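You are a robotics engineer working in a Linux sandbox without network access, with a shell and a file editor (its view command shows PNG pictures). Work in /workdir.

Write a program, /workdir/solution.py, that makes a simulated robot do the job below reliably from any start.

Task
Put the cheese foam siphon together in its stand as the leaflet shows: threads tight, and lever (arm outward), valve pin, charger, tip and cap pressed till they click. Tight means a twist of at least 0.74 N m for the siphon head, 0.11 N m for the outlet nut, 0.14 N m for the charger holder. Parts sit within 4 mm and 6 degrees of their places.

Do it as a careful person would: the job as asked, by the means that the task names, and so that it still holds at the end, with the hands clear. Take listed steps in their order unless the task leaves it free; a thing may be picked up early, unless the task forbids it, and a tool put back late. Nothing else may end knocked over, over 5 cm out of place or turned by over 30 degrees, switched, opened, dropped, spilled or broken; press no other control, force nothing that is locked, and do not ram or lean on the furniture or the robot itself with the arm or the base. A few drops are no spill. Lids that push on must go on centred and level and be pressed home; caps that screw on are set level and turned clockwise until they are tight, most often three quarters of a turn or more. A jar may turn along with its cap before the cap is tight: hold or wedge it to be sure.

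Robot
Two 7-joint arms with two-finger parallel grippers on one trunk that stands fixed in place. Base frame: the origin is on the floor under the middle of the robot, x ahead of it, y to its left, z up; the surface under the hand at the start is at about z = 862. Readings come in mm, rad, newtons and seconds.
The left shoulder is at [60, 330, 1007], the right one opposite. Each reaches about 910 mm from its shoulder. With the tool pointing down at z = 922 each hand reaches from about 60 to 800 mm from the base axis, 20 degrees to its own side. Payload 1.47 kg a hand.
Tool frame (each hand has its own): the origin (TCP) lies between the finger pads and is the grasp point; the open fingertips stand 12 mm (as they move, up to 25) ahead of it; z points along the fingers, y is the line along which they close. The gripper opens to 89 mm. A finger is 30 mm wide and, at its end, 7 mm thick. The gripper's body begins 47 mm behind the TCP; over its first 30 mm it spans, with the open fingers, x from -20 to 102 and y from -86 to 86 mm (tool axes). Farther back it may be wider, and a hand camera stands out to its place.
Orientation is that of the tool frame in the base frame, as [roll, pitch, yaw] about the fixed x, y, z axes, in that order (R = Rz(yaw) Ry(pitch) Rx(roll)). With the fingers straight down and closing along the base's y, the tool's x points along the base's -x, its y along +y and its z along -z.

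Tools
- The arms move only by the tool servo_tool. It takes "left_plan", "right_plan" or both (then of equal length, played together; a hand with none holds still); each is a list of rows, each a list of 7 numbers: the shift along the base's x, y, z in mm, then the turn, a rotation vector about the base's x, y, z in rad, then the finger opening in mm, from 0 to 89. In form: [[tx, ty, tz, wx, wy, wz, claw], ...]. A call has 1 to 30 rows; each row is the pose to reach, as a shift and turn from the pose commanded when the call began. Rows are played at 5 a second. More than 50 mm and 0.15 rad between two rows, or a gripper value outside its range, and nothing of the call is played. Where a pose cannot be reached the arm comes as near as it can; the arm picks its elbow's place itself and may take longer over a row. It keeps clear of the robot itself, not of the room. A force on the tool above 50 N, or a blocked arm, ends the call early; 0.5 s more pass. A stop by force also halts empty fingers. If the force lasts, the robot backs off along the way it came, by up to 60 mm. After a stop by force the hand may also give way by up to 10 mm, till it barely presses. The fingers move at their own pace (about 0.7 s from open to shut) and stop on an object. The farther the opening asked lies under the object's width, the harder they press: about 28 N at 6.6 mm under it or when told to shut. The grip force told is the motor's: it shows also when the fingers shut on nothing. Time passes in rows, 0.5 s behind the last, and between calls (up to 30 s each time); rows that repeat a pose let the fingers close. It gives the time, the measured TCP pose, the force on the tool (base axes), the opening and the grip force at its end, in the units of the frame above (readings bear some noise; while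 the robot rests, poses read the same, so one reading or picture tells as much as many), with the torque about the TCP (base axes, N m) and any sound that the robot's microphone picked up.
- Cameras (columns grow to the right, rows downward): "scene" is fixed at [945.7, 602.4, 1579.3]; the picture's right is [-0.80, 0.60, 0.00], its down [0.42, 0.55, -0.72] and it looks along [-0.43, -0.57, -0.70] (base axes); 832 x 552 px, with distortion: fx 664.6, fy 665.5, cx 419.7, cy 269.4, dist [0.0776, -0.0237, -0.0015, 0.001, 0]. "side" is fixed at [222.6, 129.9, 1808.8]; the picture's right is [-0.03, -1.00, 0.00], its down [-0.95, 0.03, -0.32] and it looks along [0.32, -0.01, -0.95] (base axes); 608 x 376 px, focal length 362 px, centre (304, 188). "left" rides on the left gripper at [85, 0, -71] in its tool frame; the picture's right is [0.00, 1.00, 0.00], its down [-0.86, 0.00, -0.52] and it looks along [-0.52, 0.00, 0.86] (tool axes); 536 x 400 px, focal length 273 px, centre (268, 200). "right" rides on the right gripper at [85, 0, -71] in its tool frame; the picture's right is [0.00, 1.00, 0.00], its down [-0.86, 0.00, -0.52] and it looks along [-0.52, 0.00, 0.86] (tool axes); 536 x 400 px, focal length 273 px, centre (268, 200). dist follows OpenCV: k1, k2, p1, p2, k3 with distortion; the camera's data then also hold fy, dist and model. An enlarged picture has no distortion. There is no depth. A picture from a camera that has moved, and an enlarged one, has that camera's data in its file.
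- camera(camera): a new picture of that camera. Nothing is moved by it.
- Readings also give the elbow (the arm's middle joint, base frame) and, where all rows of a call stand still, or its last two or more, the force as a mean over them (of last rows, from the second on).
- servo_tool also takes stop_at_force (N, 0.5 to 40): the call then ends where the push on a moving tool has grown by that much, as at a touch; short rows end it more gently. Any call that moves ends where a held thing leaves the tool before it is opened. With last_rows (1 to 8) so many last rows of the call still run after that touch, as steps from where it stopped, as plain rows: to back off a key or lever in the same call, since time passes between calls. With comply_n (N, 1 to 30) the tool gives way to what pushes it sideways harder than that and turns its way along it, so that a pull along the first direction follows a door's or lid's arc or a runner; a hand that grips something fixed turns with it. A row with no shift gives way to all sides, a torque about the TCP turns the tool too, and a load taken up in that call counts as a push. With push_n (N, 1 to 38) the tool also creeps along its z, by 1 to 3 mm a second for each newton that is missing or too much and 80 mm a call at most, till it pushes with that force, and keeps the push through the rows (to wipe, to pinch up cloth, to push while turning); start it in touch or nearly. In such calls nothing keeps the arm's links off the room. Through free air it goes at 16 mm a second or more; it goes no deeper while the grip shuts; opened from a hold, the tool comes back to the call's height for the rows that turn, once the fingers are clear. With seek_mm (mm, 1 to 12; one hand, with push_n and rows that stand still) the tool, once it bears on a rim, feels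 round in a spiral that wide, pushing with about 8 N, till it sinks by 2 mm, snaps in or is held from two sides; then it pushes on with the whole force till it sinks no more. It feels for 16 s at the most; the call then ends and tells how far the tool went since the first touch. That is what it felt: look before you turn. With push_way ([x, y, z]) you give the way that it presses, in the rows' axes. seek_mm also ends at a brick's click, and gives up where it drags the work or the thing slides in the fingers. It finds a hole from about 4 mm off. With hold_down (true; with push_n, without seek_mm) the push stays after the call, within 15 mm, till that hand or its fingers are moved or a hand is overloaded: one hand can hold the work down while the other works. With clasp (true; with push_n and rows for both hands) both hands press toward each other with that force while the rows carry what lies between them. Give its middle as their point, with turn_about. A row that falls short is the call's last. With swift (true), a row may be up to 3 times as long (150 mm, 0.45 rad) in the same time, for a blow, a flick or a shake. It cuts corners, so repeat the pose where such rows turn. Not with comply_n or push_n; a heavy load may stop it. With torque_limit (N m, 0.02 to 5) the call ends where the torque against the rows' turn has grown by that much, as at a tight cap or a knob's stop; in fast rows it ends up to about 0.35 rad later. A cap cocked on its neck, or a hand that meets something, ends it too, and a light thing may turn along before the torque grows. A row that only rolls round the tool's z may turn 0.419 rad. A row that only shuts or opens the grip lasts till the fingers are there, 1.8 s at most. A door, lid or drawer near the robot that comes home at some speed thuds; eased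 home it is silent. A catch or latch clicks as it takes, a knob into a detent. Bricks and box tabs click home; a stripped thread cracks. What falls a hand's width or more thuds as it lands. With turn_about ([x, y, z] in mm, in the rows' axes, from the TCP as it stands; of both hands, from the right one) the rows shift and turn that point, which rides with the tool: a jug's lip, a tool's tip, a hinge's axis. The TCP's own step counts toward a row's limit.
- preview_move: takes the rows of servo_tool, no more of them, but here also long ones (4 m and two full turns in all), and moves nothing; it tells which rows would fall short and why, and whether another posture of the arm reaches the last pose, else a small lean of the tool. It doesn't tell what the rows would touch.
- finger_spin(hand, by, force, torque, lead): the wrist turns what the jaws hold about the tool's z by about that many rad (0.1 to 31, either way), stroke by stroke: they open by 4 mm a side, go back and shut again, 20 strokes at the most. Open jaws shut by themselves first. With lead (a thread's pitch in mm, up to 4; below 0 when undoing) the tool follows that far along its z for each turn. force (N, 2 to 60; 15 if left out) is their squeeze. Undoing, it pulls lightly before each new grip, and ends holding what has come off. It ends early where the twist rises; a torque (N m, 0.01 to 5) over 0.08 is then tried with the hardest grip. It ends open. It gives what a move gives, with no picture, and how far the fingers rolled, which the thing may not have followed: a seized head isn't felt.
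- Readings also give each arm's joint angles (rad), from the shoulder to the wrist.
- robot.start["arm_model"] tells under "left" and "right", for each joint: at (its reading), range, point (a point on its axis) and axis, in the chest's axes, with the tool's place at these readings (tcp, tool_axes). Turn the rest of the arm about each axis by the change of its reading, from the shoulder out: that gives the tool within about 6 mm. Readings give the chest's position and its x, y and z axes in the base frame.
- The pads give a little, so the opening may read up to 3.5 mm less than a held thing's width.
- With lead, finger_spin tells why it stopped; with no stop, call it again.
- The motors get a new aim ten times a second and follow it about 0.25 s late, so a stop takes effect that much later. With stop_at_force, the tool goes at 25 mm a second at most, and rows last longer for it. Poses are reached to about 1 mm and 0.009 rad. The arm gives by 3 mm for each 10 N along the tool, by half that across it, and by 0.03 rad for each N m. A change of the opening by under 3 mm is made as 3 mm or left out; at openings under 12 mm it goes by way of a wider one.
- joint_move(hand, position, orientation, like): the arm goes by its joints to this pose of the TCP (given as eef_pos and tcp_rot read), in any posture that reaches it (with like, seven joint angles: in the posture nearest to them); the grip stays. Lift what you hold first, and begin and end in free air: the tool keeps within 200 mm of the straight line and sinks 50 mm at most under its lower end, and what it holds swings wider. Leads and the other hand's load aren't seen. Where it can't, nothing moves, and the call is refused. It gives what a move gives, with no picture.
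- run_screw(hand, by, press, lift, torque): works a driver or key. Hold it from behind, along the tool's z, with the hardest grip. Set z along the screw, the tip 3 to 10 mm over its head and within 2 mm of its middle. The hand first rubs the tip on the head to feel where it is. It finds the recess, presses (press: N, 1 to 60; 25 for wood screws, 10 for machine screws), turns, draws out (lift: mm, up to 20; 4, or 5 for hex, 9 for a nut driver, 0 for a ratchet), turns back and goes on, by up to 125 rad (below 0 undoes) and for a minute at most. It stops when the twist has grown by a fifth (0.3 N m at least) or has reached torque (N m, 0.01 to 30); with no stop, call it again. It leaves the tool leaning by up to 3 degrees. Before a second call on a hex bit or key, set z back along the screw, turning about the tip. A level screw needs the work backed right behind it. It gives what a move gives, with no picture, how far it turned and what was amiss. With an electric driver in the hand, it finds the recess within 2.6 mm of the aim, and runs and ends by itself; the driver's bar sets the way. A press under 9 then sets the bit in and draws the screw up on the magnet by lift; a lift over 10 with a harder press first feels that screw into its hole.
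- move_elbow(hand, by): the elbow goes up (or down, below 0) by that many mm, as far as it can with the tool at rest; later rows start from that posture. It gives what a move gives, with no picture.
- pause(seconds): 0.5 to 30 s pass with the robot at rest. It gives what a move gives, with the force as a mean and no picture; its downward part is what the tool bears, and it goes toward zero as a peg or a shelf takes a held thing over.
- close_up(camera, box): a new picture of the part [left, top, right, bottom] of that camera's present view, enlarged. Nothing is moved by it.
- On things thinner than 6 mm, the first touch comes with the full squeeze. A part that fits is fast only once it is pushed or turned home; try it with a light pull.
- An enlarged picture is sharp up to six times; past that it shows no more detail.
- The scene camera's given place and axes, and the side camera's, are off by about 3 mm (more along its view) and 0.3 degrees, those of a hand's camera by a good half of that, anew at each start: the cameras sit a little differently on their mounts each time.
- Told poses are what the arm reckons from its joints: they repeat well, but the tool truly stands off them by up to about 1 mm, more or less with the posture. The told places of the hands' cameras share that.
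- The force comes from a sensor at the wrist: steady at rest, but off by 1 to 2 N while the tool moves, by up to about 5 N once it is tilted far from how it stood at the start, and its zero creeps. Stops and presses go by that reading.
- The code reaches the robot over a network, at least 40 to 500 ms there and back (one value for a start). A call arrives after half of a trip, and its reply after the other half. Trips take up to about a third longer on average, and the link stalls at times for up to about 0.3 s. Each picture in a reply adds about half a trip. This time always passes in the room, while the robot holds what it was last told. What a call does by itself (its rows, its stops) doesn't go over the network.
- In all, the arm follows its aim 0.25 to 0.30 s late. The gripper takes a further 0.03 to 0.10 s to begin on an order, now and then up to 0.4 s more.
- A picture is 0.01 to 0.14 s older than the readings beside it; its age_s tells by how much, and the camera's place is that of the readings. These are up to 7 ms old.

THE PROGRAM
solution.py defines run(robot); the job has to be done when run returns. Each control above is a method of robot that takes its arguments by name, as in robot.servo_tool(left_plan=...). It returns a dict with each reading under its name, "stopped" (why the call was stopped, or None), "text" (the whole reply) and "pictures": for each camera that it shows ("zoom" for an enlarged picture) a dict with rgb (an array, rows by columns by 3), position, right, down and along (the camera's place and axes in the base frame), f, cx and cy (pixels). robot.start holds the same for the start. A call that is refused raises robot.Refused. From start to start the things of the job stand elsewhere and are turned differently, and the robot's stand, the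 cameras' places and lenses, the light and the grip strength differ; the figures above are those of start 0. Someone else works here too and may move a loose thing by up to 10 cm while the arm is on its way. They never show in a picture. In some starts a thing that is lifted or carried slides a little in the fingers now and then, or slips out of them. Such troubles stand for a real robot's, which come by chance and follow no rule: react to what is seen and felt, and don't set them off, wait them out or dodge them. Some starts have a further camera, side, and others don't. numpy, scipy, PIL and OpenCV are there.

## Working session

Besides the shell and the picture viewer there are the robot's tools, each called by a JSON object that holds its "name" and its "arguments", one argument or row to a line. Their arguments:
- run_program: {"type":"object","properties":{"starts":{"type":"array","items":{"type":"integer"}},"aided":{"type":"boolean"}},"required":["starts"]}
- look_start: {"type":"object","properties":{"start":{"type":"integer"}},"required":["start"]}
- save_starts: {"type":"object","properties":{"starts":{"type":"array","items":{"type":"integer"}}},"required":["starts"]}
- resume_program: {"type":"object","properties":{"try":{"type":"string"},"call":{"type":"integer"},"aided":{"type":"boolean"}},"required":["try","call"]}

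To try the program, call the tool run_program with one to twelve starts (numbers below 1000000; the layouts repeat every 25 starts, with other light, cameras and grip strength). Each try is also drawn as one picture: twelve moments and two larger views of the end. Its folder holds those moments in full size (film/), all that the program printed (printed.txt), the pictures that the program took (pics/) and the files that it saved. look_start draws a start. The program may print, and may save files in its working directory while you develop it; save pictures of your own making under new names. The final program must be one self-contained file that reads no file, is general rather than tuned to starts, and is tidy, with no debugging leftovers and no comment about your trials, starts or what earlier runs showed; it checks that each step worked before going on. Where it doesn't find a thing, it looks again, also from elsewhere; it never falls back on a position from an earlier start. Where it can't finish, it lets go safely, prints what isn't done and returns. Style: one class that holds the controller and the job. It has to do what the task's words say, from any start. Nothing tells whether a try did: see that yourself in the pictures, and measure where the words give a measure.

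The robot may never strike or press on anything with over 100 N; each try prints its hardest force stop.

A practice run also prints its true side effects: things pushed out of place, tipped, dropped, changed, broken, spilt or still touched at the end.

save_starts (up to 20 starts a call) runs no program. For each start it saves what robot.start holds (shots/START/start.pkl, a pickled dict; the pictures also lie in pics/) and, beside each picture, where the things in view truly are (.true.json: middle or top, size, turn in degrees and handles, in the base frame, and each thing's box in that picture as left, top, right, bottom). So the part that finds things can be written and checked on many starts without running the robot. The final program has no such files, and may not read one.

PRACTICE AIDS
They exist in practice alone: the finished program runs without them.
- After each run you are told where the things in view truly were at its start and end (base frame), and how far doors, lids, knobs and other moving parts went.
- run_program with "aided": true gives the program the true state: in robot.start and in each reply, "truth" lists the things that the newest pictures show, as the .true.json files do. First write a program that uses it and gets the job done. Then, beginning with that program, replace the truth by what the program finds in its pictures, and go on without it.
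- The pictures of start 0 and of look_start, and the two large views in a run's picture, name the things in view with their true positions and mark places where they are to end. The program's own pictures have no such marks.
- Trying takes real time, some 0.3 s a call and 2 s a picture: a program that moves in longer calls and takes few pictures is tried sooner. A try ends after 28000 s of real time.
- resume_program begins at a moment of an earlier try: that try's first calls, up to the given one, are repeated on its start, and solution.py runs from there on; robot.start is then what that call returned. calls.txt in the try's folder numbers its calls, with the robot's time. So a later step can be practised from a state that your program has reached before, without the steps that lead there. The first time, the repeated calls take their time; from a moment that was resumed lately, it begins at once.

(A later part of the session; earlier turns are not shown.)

View /workdir/tmp/m.jpg

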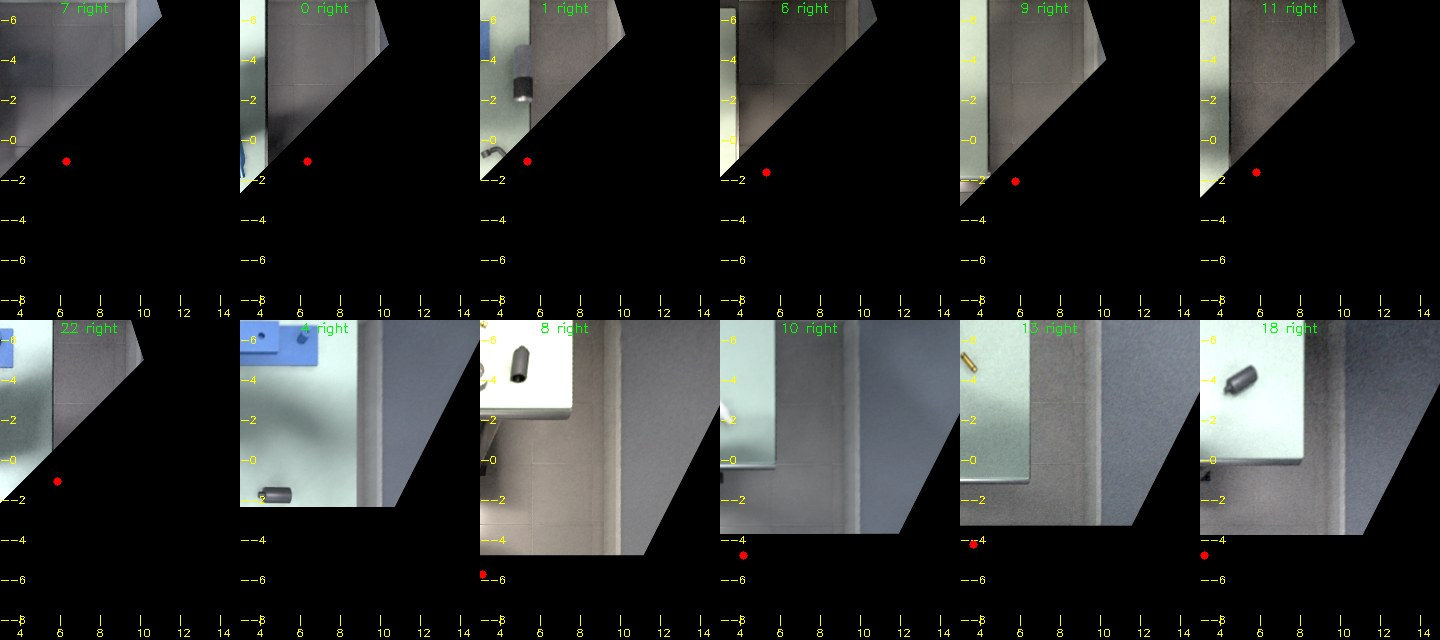

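```bash
cd /workdir; wc -l src/*.py solution.py; cat src/0_head.py; cat src/2_plan.py
```

```text
   309 src/0_head.py
    66 src/1_init.py
   331 src/2_plan.py
   124 src/3_see.py
   174 src/4_fit.py
   334 src/5_find.py
   316 src/6_take.py
   256 src/7_set.py
   197 src/8_fasten.py
   121 src/9_run.py
  2228 solution.py
  4456 total
"""Puts the cheese foam siphon together in its stand.

Units are mm, rad and newtons. A pose is a 4 x 4 matrix, in the base frame unless said otherwise.
A part's own frame has its origin in the middle of its foot, with z up as it sits in the siphon.
"""
import heapq
import itertools
import operator
import re

import cv2
import numpy as np
from scipy.spatial.distance import cdist
from scipy.spatial.transform import Rotation

X, Y, Z = np.eye(3)
HANDS = ("left", "right")
OTHER = {"left": "right", "right": "left"}
WORTH, SCORE = operator.itemgetter("worth"), operator.itemgetter("score")

# The arm's links with all joints at zero; the left arm counts every other joint the other way round.
UPPER_ARM = np.array([52.5, 0, 293.0])
FOREARM = np.array([-77.5, 0, 342.5])
WRIST = np.array([-76.0, 0, 246.8])
JOINT_SIGNS = {"left": np.array([-1, 1, -1, 1, -1, 1, -1]), "right": np.ones(7)}
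JOINT_SPARE = np.array([(0.1, -0.1), (0.1, -0.1), (0.1, -0.1), (0.9, -0.3), (0.1, -0.1), (0.6, -0.4), (0.1, -0.1)])

MAT_Z = 862.0
TABLE_Z = 850.0
MAT_HALF = np.array([187.5, 330.0])
LEAFLET_LEAN = 0.52
STAND_RADIUS = 60
FINGER_WIDTH = 30

# Turned shapes: (radius, height, colour of the face that begins there), from the foot's middle outward.
PROFILES = {
    "stand": [(0, 0, "steel"), (59.7, 0, "steel"), (59.7, 7.1, "steel"), (58.6, 8.9, "steel"), (36.6, 8.9, "steel"),
              (36.6, 38, "steel"), (33.6, 38, "steel"), (32.2, 36.4, "steel"), (32.2, 9.5, "steel"), (0, 9.5, None)],
    "bottle": [(0, 0, None), (25, 0, None), (30.85, 4.8, "mirror"), (30.85, 112.4, None), (21.85, 128.3, None),
               (21.85, 145.2, "steel"), (18.75, 145.2, "hollow"), (18.75, 20, "steel"), (0, 20, None)],
    "sieve": [(0, 0, None), (15, 0, "white"), (17.6, 3, "white"), (17.6, 14, "white"), (21.5, 14, "white"),
              (21.5, 18, "white"), (15, 18, "steel"), (15, 3.1, "steel"), (0, 3.1, None)],
    "gasket": [(10.4, 0, "red"), (13, 0, "red"), (14.5, 1.5, "red"), (14.5, 6, "red"), (21.4, 6, "red"),
               (21.4, 10, "red"), (10.4, 10, "red"), (10.4, 0, None)],
    "head": [(0, 15, "steel"), (22.5, 15, "steel"), (22.5, 0, "steel"), (28.8, 0, "steel"), (29.05, 4.2, "black"),
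             (29.05, 23.9, "steel"), (28.95, 28.9, "steel"), (26.93, 32, "steel"), (0, 32, None)],
    "outlet": [(0, 0, None), (7.95, 0, "steel"), (7.95, 11.4, "steel"), (7.45, 11.9, "steel"), (5.3, 11.9, "steel"),
               (4.5, 11.2, "steel"), (4.5, 0, "steel"), (0, 0, None)],
    "inlet": [(0, 0, None), (9.85, 0, "steel"), (9.85, 11.4, "steel"), (9.27, 11.9, "steel"), (5.6, 11.9, "steel"),
              (4.8, 11.2, "steel"), (4.8, 0, "steel"), (0, 0, None)],
    "peg": [(0, 0, None), (3, 0, "steel"), (3, 6, "steel"), (2, 7, "steel"), (0, 7, None)],
    "lever": [(0, 8, "black"), (3.9, 8, "black"), (3.9, 0, "black"), (7, 0, "black"), (7, 9.1, "black"),
              (6, 10.1, "black"), (0, 10.1, None)],
    "stub": [(0, 0, "black"), (4, 0, "black"), (4, 6.5, None)],
    "bend": [(4, 0, "black"), (4, 3, None)],
    "arm": [(0, 0, "black"), (4, 0, "black"), (4, 19, None)],
    "pin": [(0, 0, "brass"), (2.8, 0, "brass"), (3.85, 1, "brass"), (3.85, 4, None), (3.85, 5.9, "brass"),
            (3.85, 24.1, None), (3.85, 26, "brass"), (3.85, 29, "brass"), (2.8, 30, "brass"), (0, 30, None)],
    "nut": [(0, 33, "black"), (8.9, 33, "black"), (8.9, 0, "black"), (11.6, 0, "black"), (11.6, 34.1, "black"),
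            (10.6, 36, "black"), (4.8, 36, "black"), (4.8, 43, "black"), (3.8, 44, "black"), (0, 44, None)],
    "charger": [(0, 0, "blue"), (3.1, 0, "blue"), (4.1, 0.9, "blue"), (4.1, 12.7, "blue"), (7.8, 20, "blue"),
                (8.9, 25, "blue"), (8.9, 56.8, "blue"), (6.8, 62.9, "blue"), (0, 65.2, None)],
    "holder": [(0, 70, "black"), (11.5, 70, "black"), (11.5, 0, "steel"), (13.5, 0, "steel"),
               (13.5, 44.1, "black"), (13.8, 72, "steel"), (13.3, 74.3, "steel"), (11, 77, "steel"), (0, 77, None)],
    "tip": [(0, 8, None), (5.3, 8, None), (5.3, 0.8, None), (6.1, 0, "white"), (9.5, 0, "white"), (9.5, 16, "white"),
            (6, 22, "white"), (5, 31, "white"), (4, 33, "white"), (0, 33, None)],
    "cap": [(0, 10, None), (5.8, 10, None), (5.8, 0, "yellow"), (9, 0, "yellow"), (9, 15, "yellow"),
            (7, 18, "yellow"), (0, 18, None)],
    "siphon": [(0, 0, None), (60, 0, None), (60, 9, None), (31, 9, None), (31, 250, None), (0, 250, None)],
    "post": [(0, 0, None), (7.5, 0, "blue"), (7.5, 19, "blue"), (3, 19, "blue"), (3, 27, "blue"), (0, 27, None)],
}
OUTLET = np.array([-17.0, 0, 32])
INLET = np.array([15.0, 0, 32])
PEG = np.array([-3.0, -21, 32])
ARM_END = np.array([28.1, 0, -18.1])
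ARM_SLANT = -0.335
OFF_THE_ARM = np.array([5.3, 0, -15.1])

# Things that are more than one turned shape: (profile, where its foot is, its turn about y).
COMPOUNDS = {
    "head": [("head", (0, 0, 0), 0), ("outlet", OUTLET, 0), ("inlet", INLET, 0), ("peg", PEG, 0)],
    "bosses": [("outlet", OUTLET, 0), ("inlet", INLET, 0), ("peg", PEG, 0)],
    "lever": [("lever", (0, 0, 0), 0), ("stub", (8.5, 0, 6), 1.66), ("bend", (20.2, 0, 3.2), -0.96),
              ("arm", ARM_END, ARM_SLANT)],
    "tower": [("stand", (0, 0, 0), 0), ("bottle", (0, 0, 8), 0)],
    "block": [("post", (60, 6, 4), 0)],
    "leaflet": [],
}
# Square shapes: (lowest corner, highest corner, colour).
BOXES = {
    "block": [((-85, -29, 0), (85, 29, 4), "blue"), ((-85, -16, 4), (25, 28, 14), "blue")],
    "leaflet": [((0, -210, 1), (3, 210, 305), "paper")],
}
# Colours against the mat's, as logarithms of lightness, green and warmth: (usual value, usual spread).
SHADES = np.float32([(1 / 3, 1 / 3, 1 / 3), (-0.5, 1, -0.5), (1, 0, -1)])
COLOURS = {
    "steel": ((-0.5, -0.10, 0.0), (2.0, 0.06, 0.2)), "white": ((0.3, -0.09, 0.04), (1.0, 0.055, 0.15)),
    "black": ((-1.6, -0.07, -0.02), (1.0, 0.075, 0.25)), "red": ((-0.7, -0.56, 1.08), (1.5, 0.35, 0.7)),
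    "brass": ((-0.8, 0.28, 1.05), (1.5, 0.35, 0.75)), "yellow": ((-0.4, 0.38, 1.4), (1.5, 0.45, 0.9)),
    "blue": ((-0.7, -0.08, -0.8), (1.5, 0.25, 0.5)), "paper": ((0.2, -0.07, 0.08), (1.2, 0.1, 0.25)),
    "mirror": ((-0.5, -0.10, 0.0), (2.0, 0.07, 0.2)), "hollow": ((-1.4, -0.06, 0.0), (1.1, 0.1, 0.25)),
}
# The edges of these things show less clearly than those of the others.
FAINT = ("stand", "tower", "bottle", "head", "pin", "nut", "holder", "block", "leaflet")
# Where a camera looks over the mat from: (along the mat's x, to the hand's own side, height).
OVERLOOKS = ((0, 165, 380), (110, 230, 320), (-100, 230, 320), (110, 0, 320), (-100, 0, 320))
SURE, LIKELY, POSSIBLE = 0.8, 0.64, 0.44
SHOWN = 0.25
FACETS = 48
STANDING = ("stand", "bottle", "sieve", "gasket", "head", "cap", "block", "tower")
REVERSIBLE = ("sieve", "gasket")
PARTS = ("stand", "bottle", "sieve", "gasket", "head", "lever", "pin", "nut", "charger", "holder", "tip", "cap")
SEARCH_ORDER = ("stand", "block", "bottle", "head", "sieve", "gasket", "holder", "charger", "cap", "pin", "nut", "tip",
                "lever")

# Where a part is taken: (height of the spot on its axis, width there, how far the fingertips reach past the spot,
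# how far the spot may lie off the pads' middle, the height that has to stay bare to set the part in).
# With no bare height, the lying part is taken by its two ends, only to be laid elsewhere.
# The second handle of a reversible part serves when it is upside down.
HANDLES = {
    "stand": [(26, 73.4, 11, 4, 10)], "bottle": [(85, 61.7, 12, 6, 45), (138, 43.7, 7, 7, 45)],
    "sieve": [(16, 43, 5, 9, 0), (12, 43, 8, 12, 99)], "gasket": [(8, 43, 5, 9, 99), (4, 43, 8, 12, 99)],
    "head": [(16, 58, 11, 4, -2)],
    "lever": [(5, 8, 4, 10, -99), (14, 8, 4, 7, 99), (5, 10.1, 6, 7, None), (23.3, 46.7, 5, 5, None),
              (5, 10.1, 4, 7, None), (5, 10.1, 4, 7, None)],
    "pin": [(22, 7.7, 4, 8, 13.3), (15, 30, 4, 7, None)], "nut": [(26, 23.2, 8, 7, 13.5), (22, 44, 8, 7, None)],
    "charger": [(46, 17.8, 8, 7, 22), (28, 17.8, 8, 7, 22), (32.6, 65.2, 8, 7, None)],
    "holder": [(56, 27.4, 9, 7, 40), (28, 27.4, 9, 7, 40), (38.5, 77, 9, 7, None)],
    "tip": [(10.5, 19, 7, 7, 1.2), (16.5, 33, 7, 7, None)], "cap": [(10, 18, 6, 7, -4)],
}
# The axes of the lever's handles (arm twice, ring, end to end, the ring's two sides): (foot, turn about y).
LEVER_AXES = [(ARM_END, ARM_SLANT), (ARM_END, ARM_SLANT), ((0, 0, 0), 0), ((31.9, 0, -16.8), -0.983),
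              ((0, 6, 0), 0), ((0, -6, 0), 0)]
WIDTHS = {name: handles[0][1] for name, handles in HANDLES.items()}
# Where a part goes: (the part that bears it, its place and turn on that, how deep the two engage).
SEATS = {
    "bottle": ("stand", 8 * Z, 0, 30), "sieve": ("bottle", 131 * Z, 0, 14), "gasket": ("sieve", 12 * Z, 0, 6),
    "head": ("bottle", 133 * Z, 0, 19), "lever": ("head", PEG, -np.pi / 2, 7), "pin": ("head", OUTLET, 0, 12),
    "nut": ("head", OUTLET, 0, 30), "charger": ("head", INLET, 0, 12), "holder": ("head", INLET, 0, 65),
    "tip": ("nut", 36 * Z, 0, 8), "cap": ("tip", 23 * Z, 0, 10),
}
# Taken across, the soft gasket has to be squashed this far. It is set in by its wall instead, and so stays round.
SQUASHED = {"gasket": 28}
WALL_RADIUS, WALL_WIDTH, WALL_DIP = 15.4, 12.0, 4.5
# Parts that are let go over their seat: (the height aimed at, the height from which they drop in).
LEFT_AT = {"sieve": (3.5, 10), "gasket": (3, 5.3)}
CLICKING = ("lever", "pin", "charger", "tip", "cap")
EASY_REACH = 520
EASY_PICK = 6.0
STROKE = -3.6
CROWN = {"gasket": -3, "head": 14, "nut": 20, "holder": 54}
TIGHT = {"head": 0.74, "nut": 0.11, "holder": 0.14}


def unit(v):
    return v / (np.linalg.norm(v, axis=-1, keepdims=True) + 1e-12)


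def dot(a, b):
    return np.sum(a * b, axis=-1)


def size(v):
    return np.linalg.norm(v, axis=-1)


def heading(azimuth, elevation=0.0):
    azimuth, elevation = np.broadcast_arrays(azimuth, elevation)
    return np.stack([np.cos(azimuth) * np.cos(elevation), np.sin(azimuth) * np.cos(elevation), np.sin(elevation)], -1)


def bearing(v):
    return np.arctan2(v[..., 1], v[..., 0])


def wrap(angle):
    return (angle + np.pi) % (2 * np.pi) - np.pi


def circle(count):
    return np.arange(count) * 2 * np.pi / count


def grid(*axes):
    return [a.ravel() for a in np.meshgrid(*axes, indexing="ij")]


def evenly(weights, count):
    """Indices of so many samples, spread by their weights."""
    shares = np.sort(np.arange(count) * 0.618034 % 1)
    return np.searchsorted(np.cumsum(weights), shares * weights.sum())[:count * (len(weights) > 0)]


def shift(*v):
    """The pose(s) of a plain shift, given as one vector or as x, y and z."""
    v = np.asarray(v[0]) if len(v) == 1 else np.stack(np.broadcast_arrays(*v), -1)
    pose = np.tile(np.eye(4), v.shape[:-1] + (1, 1))
    pose[..., :3, 3] = v
    return pose


def turn(axis, angle=1.0):
    """The pose(s) of a plain turn by the rotation vector axis * angle."""
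    vector = np.asarray(angle, float)[..., None] * axis
    pose = np.tile(np.eye(4), vector.shape[:-1] + (1, 1))
    pose[..., :3, :3] = Rotation.from_rotvec(vector.reshape(-1, 3)).as_matrix().reshape(vector.shape + (3,))
    return pose


def inverse(pose):
    return np.linalg.inv(pose)


def place(pose):
    return pose[..., :3, 3]


def axis(pose, i=2):
    return pose[..., :3, i]


def carry(pose, points):
    """Points given in the pose's frame, in the frame around it."""
    return points @ np.swapaxes(pose[..., :3, :3], -1, -2) + (place(pose)[..., None, :] if np.ndim(points) > 1
                                                             else place(pose))


def twist(start, end):
    """The rotation vector that turns one pose's axes into another's."""
    return Rotation.from_matrix((end @ inverse(start))[:3, :3]).as_rotvec()


def angles(pose):
    """Roll, pitch and yaw of a pose."""
    yaw = bearing(axis(pose, 0))
    rest = turn(Z, -yaw) @ pose
    return [float(np.arctan2(-rest[1, 2], rest[1, 1])), float(np.arctan2(-rest[2, 0], rest[0, 0])), float(yaw)]


def tip_ahead(opening):
    """How far the fingertips stand ahead of the TCP at this opening."""
    return np.sqrt(55.0 ** 2 - (opening / 2 - 9) ** 2) - 30.0


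def lifted(tool):
    """The tool's pose once it has lifted what it has gripped."""
    return shift(60 * unit(2 * Z - axis(tool))) @ tool


def upside_down(name, within):
    """Whether a part with this pose in the tool frame is gripped from its foot."""
    return name in REVERSIBLE and within[2, 2] > 0.8


def merit(sighting):
    return sighting["worth"] - sighting["doubt"]


def hand_boxes(opening):
    """Boxes round the half of the hand on the tool's +y side, as (lowest corner, highest corner)."""
    y, z = opening / 2, tip_ahead(opening)
    return np.array([
        [(-15.5, y, z - 38), (15.5, y + 6.5, z)], [(-8.5, y, z - 45), (8.5, y + 13, z - 11.5)],
        [(-14, y + 1, z - 52), (14, y + 22, z - 38)], [(-14, y + 2, z - 75), (14, y + 38, z - 52)],
        [(-12, 0, -98), (12, y + 46, -48)], [(-26, 0, -82), (26, 57, -44)], [(-42, 0, -165), (42, 62, -78)],
        [(-62, 0, -124), (-35, 22, -74)], [(67, 0, -106), (114, 17, -55)], [(38, 0, -135), (85, 10, -80)]])


def box_distance(points, boxes):
    """Signed distance of each point (rows) to each box (columns)."""
    gap = np.maximum(boxes[:, 0] - points[:, None], points[:, None] - boxes[:, 1])
    return size(np.maximum(gap, 0)) + np.minimum(gap.max(-1), 0)


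def box_corners(boxes):
    return np.array([corner for box in boxes for corner in itertools.product(*zip(box[0], box[1]))], float)


def boxes_cut(points, eye, boxes):
    """Whether the line from each point to the eye passes through one of the boxes."""
    way = (eye - points + 1e-9)[:, None, None]
    reach = (boxes - points[:, None, None]) / way
    enter, leave = reach.min(2).max(-1), reach.max(2).min(-1)
    return (np.maximum(enter, 0.002) < np.minimum(leave, 1)).any(1)


def profile_cut(points, eye, profile):
    """Whether the line from each point to the eye passes through a face of the turned shape."""
    corners = np.array([corner[:2] for corner in profile], float)
    sides = np.diff(corners, axis=0)
    outward, upward = (unit(sides)[:, ::-1] * (1, -1)).T
    start, way = points[:, None], unit(eye - points)[:, None]
    level = outward * corners[:-1, 0] + upward * (corners[:-1, 1] - start[..., 2])
    a = outward ** 2 * dot(way[..., :2], way[..., :2]) - (upward * way[..., 2]) ** 2 + 1e-12
    b = outward ** 2 * dot(start[..., :2], way[..., :2]) + upward * way[..., 2] * level
    c = outward ** 2 * dot(start[..., :2], start[..., :2]) - level ** 2
    far = (np.multiply.outer((1, -1), np.sqrt(np.maximum(b ** 2 - a * c, 0))) - b) / a
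    hits = start + far[..., None] * way
    off = np.stack([size(hits[..., :2]), hits[..., 2]], -1) - corners[:-1]
    on_face = size(off - np.clip(dot(off, sides) / dot(sides, sides), 0, 1)[..., None] * sides) < 0.01
< truncated lines 314-403 >
...ore=()):
        """Balls round all that this hand has to keep clear of."""
        found = [self.balls_at(name, pose) for name, pose in {**self.lost, **self.poses}.items() if name not in ignore]
        found.append([(*(self.shoulder[h] - drop * Z), 75) for h in HANDS for drop in (0, 70, 140)])
        other = OTHER[hand]
        if other not in ignore:
            tool, middles, radii = self.arm_balls(other, self.joints(other))
            points = np.concatenate([np.column_stack(grid(*np.linspace(*box, 3).T))
                                     for box in hand_boxes(self.opening(other))])
            points = carry(tool, np.r_[points, points * (1, -1, 1)])
            found += [np.c_[middles, radii], np.c_[points, np.full(len(points), 4)],
                      [(*carry(tool, -115 * Z), 55)]]
            if self.held[other]:
                found.append(self.balls_at(self.held[other][0], tool @ self.held[other][1]))
        return np.concatenate(found)

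    def floor(self, points):
        """The height of mat or table under the points."""
        return np.where(self.mat_margin(points) > -2, MAT_Z, TABLE_Z)

    def block_top(self, points, margin):
        """The height of the drying block under those points that lie so far inside its steps' edges, else 0."""
        heights = np.zeros(points.shape[:-1])
        for low, high, _ in BOXES["block"] * ("block" in self.poses):
            local = carry(inverse(self.poses["block"]), points)
            heights[np.minimum(local - low, high - local)[..., :2].min(-1) > margin] = MAT_Z + high[2]
        return heights

    def mat_margin(self, points):
        """How far inside the mat's edge the points lie."""
        return (MAT_HALF - abs((points - place(self.mat)) @ self.mat[:3, :2])).min(-1)

    def over_table(self, points):
        """Whether the points lie behind the table's front edge, which runs just before the mat's."""
        return carry(inverse(self.mat), points)[..., 0] > -MAT_HALF[0] - 8

    def hand_clearance(self, tools, opening, obstacles, load=None):
        """The room between the hand, with its load, and the obstacles or the table, up to 40 mm."""
        boxes = hand_boxes(opening)
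        if load:
            balls = self.balls_at(*load)
            balls[:, 1] = abs(balls[:, 1])
            low, high = (balls[:, :3] - balls[:, 3:]).min(0), (balls[:, :3] + balls[:, 3:]).max(0)
            boxes = np.r_[boxes, [[low, high]]]
        corners = carry(tools, np.r_[box_corners(boxes), box_corners(boxes) * (1, -1, 1)])
        fingertips = np.arange(corners.shape[1]) % (8 * len(boxes)) < 16
        room = np.minimum((corners[..., 2] - self.floor(corners) + 9 * fingertips).min(-1) - 1, 40)
        low, high = corners.min((0, 1)), corners.max((0, 1))
        obstacles = obstacles[box_distance(obstacles[:, :3], np.array([[low, high]]))[:, 0] < obstacles[:, 3] + 40]
        local = carry(inverse(tools), obstacles[:, :3])
        local[..., 1] = abs(local[..., 1])
        outside = np.maximum(boxes[:, 0].min(0) - local, local - boxes[:, 1].max(0)).max(-1)
        which, ball = np.nonzero(outside < obstacles[:, 3] + 40)
        np.minimum.at(room, which, box_distance(local[which, ball], boxes).min(1) - obstacles[ball, 3])
        return room

    def arm_clearance(self, hand, joints, obstacles):
        """The room between the arm's links and the obstacles or the table."""
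        _, middles, radii = self.arm_balls(hand, joints)
        middles, radii = middles[:, :-1], radii[:-1]
        coarse = obstacles[(obstacles[:, 3] > 20) | (np.arange(len(obstacles)) % 5 == 0)]
        gaps = np.column_stack([np.minimum((cdist(points, coarse[:, :3]) - coarse[:, 3]).min(1), points[:, 2] - MAT_Z)
                                for points in middles.swapaxes(0, 1)])
        return (gaps - radii).min(-1)

    def rank(self, hand, routes, costs=0.0, opening=None, ignore=(), room=8.0, load=None, grasp=None, keep=100):
        """Rate routes (short runs of tool poses); returns (cost, index, first joint angles), best first.

        With grasp, a thing and some widths, the fingers also need room to close so far at the route's last poses.
        """
        routes = routes[:, None] if routes.ndim == 3 else routes
        opening = self.opening(hand) if opening is None else opening
        solved = [self.posture(hand, routes, swing, flip) for swing in (0, -0.35, 0.35, -0.7, 0.7) for flip in (1, -1)]
        joints, strain = (np.stack(column, 1) for column in zip(*solved))
        cost = strain.max(-1) + np.reshape(costs, (-1, 1)) + 0.12 * size(joints[:, :, 0] - self.joints(hand))
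        cost[abs(np.diff(joints[..., 3:], axis=2)).max((2, 3), initial=0) > 1.3] = np.inf
        order = np.argsort(cost.min(1))[:np.isfinite(cost.min(1)).sum()]
        obstacles = self.obstacles(hand, ignore)
        ranked = []
        for first in range(0, len(order), keep):
            batch = order[first:first + keep]
            if ranked and cost[batch[0]].min() > min(ranked)[0]:
                break
            gaps = np.min([self.hand_clearance(tools, opening, obstacles, load)
                           for tools in routes[batch].swapaxes(0, 1)], 0)
            if grasp:
                beside = self.obstacles(hand, (*ignore, grasp[0]))
                for pose, width in enumerate(grasp[1:], 1 - len(grasp)):
                    gaps = np.minimum(gaps, self.hand_clearance(routes[batch, pose], width, beside))
            route, style = np.nonzero(np.isfinite(cost[batch]) & (gaps > room)[:, None])
            if len(route):
                chosen = joints[batch[route], style]
                arm = self.arm_clearance(hand, chosen.reshape(-1, 7), obstacles).reshape(len(route), -1).min(1)
                total = (cost[batch[route], style] + 1.5 * np.exp((room - gaps[route]) / (3 + abs(room)))
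                         + np.exp(-np.maximum(arm, 0) / 15))
                ranked += [(c, i, tuple(q)) for c, i, q, gap in zip(total, batch[route], chosen[:, 0], arm) if gap > 3]
        return sorted(ranked)

    def foresee(self, hand, routes, ignore=(), **options):
        """Rate routes as they will be once the other hand is out of the way."""
        return self.rank(hand, routes, ignore=(*ignore, OTHER[hand]), **options)

    def effort(self, hand, routes, **options):
        return min(self.foresee(hand, routes, **options), default=[np.inf])[0]

    def clearance(self, hand, joints, obstacles):
        """The room round hand, load and arm at each set of joint angles."""
        tools = self.links(hand, joints)[0]
        return np.minimum(self.hand_clearance(tools, self.opening(hand), obstacles, self.held[hand]),
                          self.arm_clearance(hand, joints, obstacles) + 12)

    def leg_cost(self, hand, start, end, obstacles):
        """The cost of a straight move of the joints, higher for a load near the mat's edge; inf if it is not clear."""
        path = np.linspace(start, end, 4 + int(abs(end - start).sum() / 0.09))
        points = place(self.links(hand, path)[0])
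        gaps = self.clearance(hand, path, obstacles)
        needed = np.minimum(np.minimum(gaps[0] - 2 + 0.15 * size(points - points[0]),
                                       gaps[-1] - 2 + 0.15 * size(points - points[-1])), 22)
        if (gaps < needed).any() or points[:, 0].min() < min(150, *points[[0, -1], 0]) - 1:
            return np.inf
        margins = self.mat_margin(points)
        risk = np.mean(np.maximum(100 - margins, 0) ** 2) / 1200 if self.held[hand] else 0
        return 0.6 + abs(end - start).max() + risk * (0.3 + abs(end - start).max()) + max(-margins.min(), 0) / 1000

    def detours(self, hand, start, goal, extra):
        """Joint angles that a way from start to goal may pass through: the obvious ones and so many random ones."""
        nodes, random = [], np.random.default_rng(extra)
        for joints in (start, goal, (start + goal) / 2):
            tool = self.links(hand, joints)[0]
            inward = unit((self.shoulder[hand] - place(tool)) * (1, 1, 0))
            high = max(MAT_Z + 320 - tool[2, 3], 110) * Z
            steps = [70 * Z, -80 * axis(tool), high / 2 + 40 * Z, high, high + 120 * inward, 50 * Z + 130 * inward]
            if self.held[hand]:
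                ahead = (20 - carry(inverse(self.mat), place(tool))[0]) * axis(self.mat, 0)
                steps += [ahead + 30 * Z, ahead + high / 2 + 40 * Z]
            steps += list(random.normal(40 * Z, 80, (extra // 4, 3)))
            nodes += [self.follow(hand, joints, step) for step in steps]
        for one, two in random.choice(nodes, (extra, 2)):
            mixed = one + random.random(7) * (two - one) + random.normal(0, 0.3, 7)
            nodes.append(np.clip(mixed, *(self.limits[hand] + JOINT_SPARE).T))
        return nodes

    def find_path(self, hand, goal, extra):
        """Joint angles to pass through on a clear way to the goal's, or None."""
        nodes = [self.joints(hand), goal] + self.detours(hand, self.joints(hand), goal, extra)
        obstacles = self.obstacles(hand)
        gaps = self.clearance(hand, np.array(nodes), obstacles)
        nodes = [node for i, node in enumerate(nodes) if i < 2 or gaps[i] > 18 and abs(node[5]) > 0.25]
        queue, settled = [(0.0, 0.0, True, [0])], set()
        while queue:
            _, cost, checked, path = heapq.heappop(queue)
            if path[-1] in settled:
                continue
            here = nodes[path[-1]]
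            if not checked:
                cost += self.leg_cost(hand, nodes[path[-2]], here, obstacles)
                if np.isfinite(cost):
                    heapq.heappush(queue, (cost + abs(nodes[1] - here).max(), cost, True, path))
                continue
            if path[-1] == 1:
                return [nodes[i] for i in path[1:]]
            settled.add(path[-1])
            for i, node in enumerate(nodes):
                guess = cost + 0.6 + abs(node - here).max() + abs(nodes[1] - node).max()
                heapq.heappush(queue, (guess, cost, False, path + [i]))
        return None

    def follow(self, hand, joints, step):
        """Joint angles near to the given ones that shift the tool by about this step."""
        goal = shift(step) @ self.links(hand, joints)[0]
        low, high = (self.limits[hand] + JOINT_SPARE).T
        for _ in range(8):
            tools = self.links(hand, joints + np.r_[np.zeros((1, 7)), 1e-4 * np.eye(7)])[0]
            misses = np.c_[(place(goal) - place(tools)) / 150,
                           Rotation.from_matrix(goal[:3, :3] @ tools[:, :3, :3].swapaxes(1, 2)).as_rotvec()]
            slopes = (misses[0] - misses[1:]) / 1e-4
            change = slopes @ np.linalg.solve(slopes.T @ slopes + 0.03 * np.eye(6), misses[0])
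            joints = np.clip(joints + change / max(1, abs(change).max() / 0.3), low, high)
        return joints

    def swing(self, hand, joints):
        """Move the joints to these angles, in parts where the way is long or bent; tells whether they got there."""
        path = np.linspace(self.joints(hand), joints, 13)
        tools = self.links(hand, path)[0]
        points = place(tools)
        between = max(path[[6, 5, 7, 4, 8]], key=lambda angles: min(abs(angles[5]), 0.3))
        length = max(size(points - np.linspace(points[0], points[-1], len(path))).max() / 45,
                     abs(joints - path[0]).max() / 1.4)
        if length > (1 if abs(between[5]) > 0.25 else 3) or points[:, 2].min() < points[[0, -1], 2].min() - 35:
            return self.swing(hand, between) and self.swing(hand, joints)
        try:
            reply = self.command("joint_move", hand=hand, position=points[-1].tolist(), like=joints.tolist(),
                                 orientation=angles(tools[-1]))
        except self.robot.Refused:
            if abs(joints - path[0]).max() > 0.8:
                return False
            reply = self.slide(hand, tools[-1], pace=10, stop_at_force=8)
        self.aimed[hand] = place(self.tool(hand))
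        return (not reply["stopped"] and size(place(self.tool(hand)) - points[-1]) < 10
                and abs(self.joints(hand) - joints)[3:].max() < 0.6)

    def reach(self, hand, routes, costs=0.0, **options):
        """Go on a clear way to the first pose of the best route that can be reached; returns its index, or None."""
        ranked, loaded = self.rank(hand, routes, costs, **options), bool(self.held[hand])
        for choice, extra in ((0, 0), (2, 0), (0, 40), (6, 0), (1, 44), (15, 48), (40, 52), (90, 56), (0, 100)):
            path = choice < len(ranked) and self.find_path(hand, np.array(ranked[choice][2]), extra)
            if not path:
                continue
            arrived = all(self.swing(hand, joints) for joints in path)
            if self.holds(hand) != loaded:
                break
            if size(self.force(hand)) > 16:
                self.nudge(hand, 30 * unit(self.force(hand)), pace=10)
                break
            if arrived:
                return ranked[choice][1]
        return None

    def park(self, hand, insist=True):
        """Take the hand out to its own side, clear of the work; if need be, the other hand makes way for it."""
        side = np.sign(self.shoulder[hand][1])
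        angle, radius, lean = grid(side * np.array([0.2, 0.5, 0.8]), (300, 350), (0, 0.5))
        spots = self.shoulder[hand] + radius[:, None] * heading(angle) + 150 * Z
        if size(spots - place(self.tool(hand))).min() < 20:
            return
        tools = shift(spots) @ turn(Z, angle) @ turn(Y, -lean) @ turn(X, np.pi)
        if self.reach(hand, tools, abs(angle - 0.5 * side), load=self.held[hand]) is None and insist:
            self.park(OTHER[hand], False)
            self.park(hand, False)

    def set_jaws(self, hand, opening):
        """Bring the empty fingers to this opening, where nothing is in their way; tells whether they got there."""
        before, tools, obstacles = self.opening(hand), self.tool(hand)[None], self.obstacles(hand)
        if self.claw[hand] == opening and abs(before - opening) < 2:
            return True
        gaps = [self.hand_clearance(tools, step, obstacles)[0] for step in np.linspace(before, opening, 9)]
        for crowded in (min(gaps) < min(gaps[0] - 1, 8), True):
            if crowded:
                self.park(hand)
            self.nudge(hand, claw=opening)
            if self.opening(hand) < opening + 5:
                return True
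            self.nudge(hand, claw=before)
        return False

    def bring(self, routes, opening, **options):
        """Bring the hand that suits them better to the best of the routes; returns the hand and what reach returns."""
        hand = min(HANDS, key=lambda hand: self.effort(hand, routes, opening=opening, **options))
        self.park(OTHER[hand])
        return hand, self.reach(hand, routes, **options) if self.set_jaws(hand, opening) else None
```

```bash
cd /workdir; ls dev; ls -dt tries/* 2>/dev/null | head; ls
```

```text
audit.py
auditall
brief
craft.py
dry.py
dryall
e1.py
e10.py
e11.py
e12.py
e13.py
e14.py
e2.py
e3.py
e4.py
e5.py
e6.py
e7.py
e8.py
e9.py
ed.py
expo.py
hook.py
lib0.py
log
mk
mont.py
off.py
picks.py
pics.py
probe.py
probe2.py
rect.py
seq.py
show.py
sol.py
soldev.py
span
stub_amp.py
stub_common.py
stub_cycle.py
stub_gasket.py
stub_open.py
stub_state.py
stub_wall.py
t202.py
t202b.py
t202c.py
t209.py
t212.py
t239.py
t24.py
t24b.py
t24c.py
t6.py
t_263.py
t_287.py
t_292.py
t_292b.py
t_292c.py
t_292d.py
t_297.py
t_all.py
t_col.py
t_edge.py
t_far.py
t_fing.py
t_fit.py
t_flip.py
t_flip2.py
t_guess.py
t_jm.py
t_lev.py
t_meas.py
t_meas2.py
t_mount.py
t_odd.py
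t_odd2.py
t_over.py
t_plan.py
t_reach.py
t_ref.py
t_room.py
t_rz.py
t_sits.py
t_wall.py
torq
yaws.py
__pycache__
dev
pics
runs
shots
solution.py
src
start0
tmp
```

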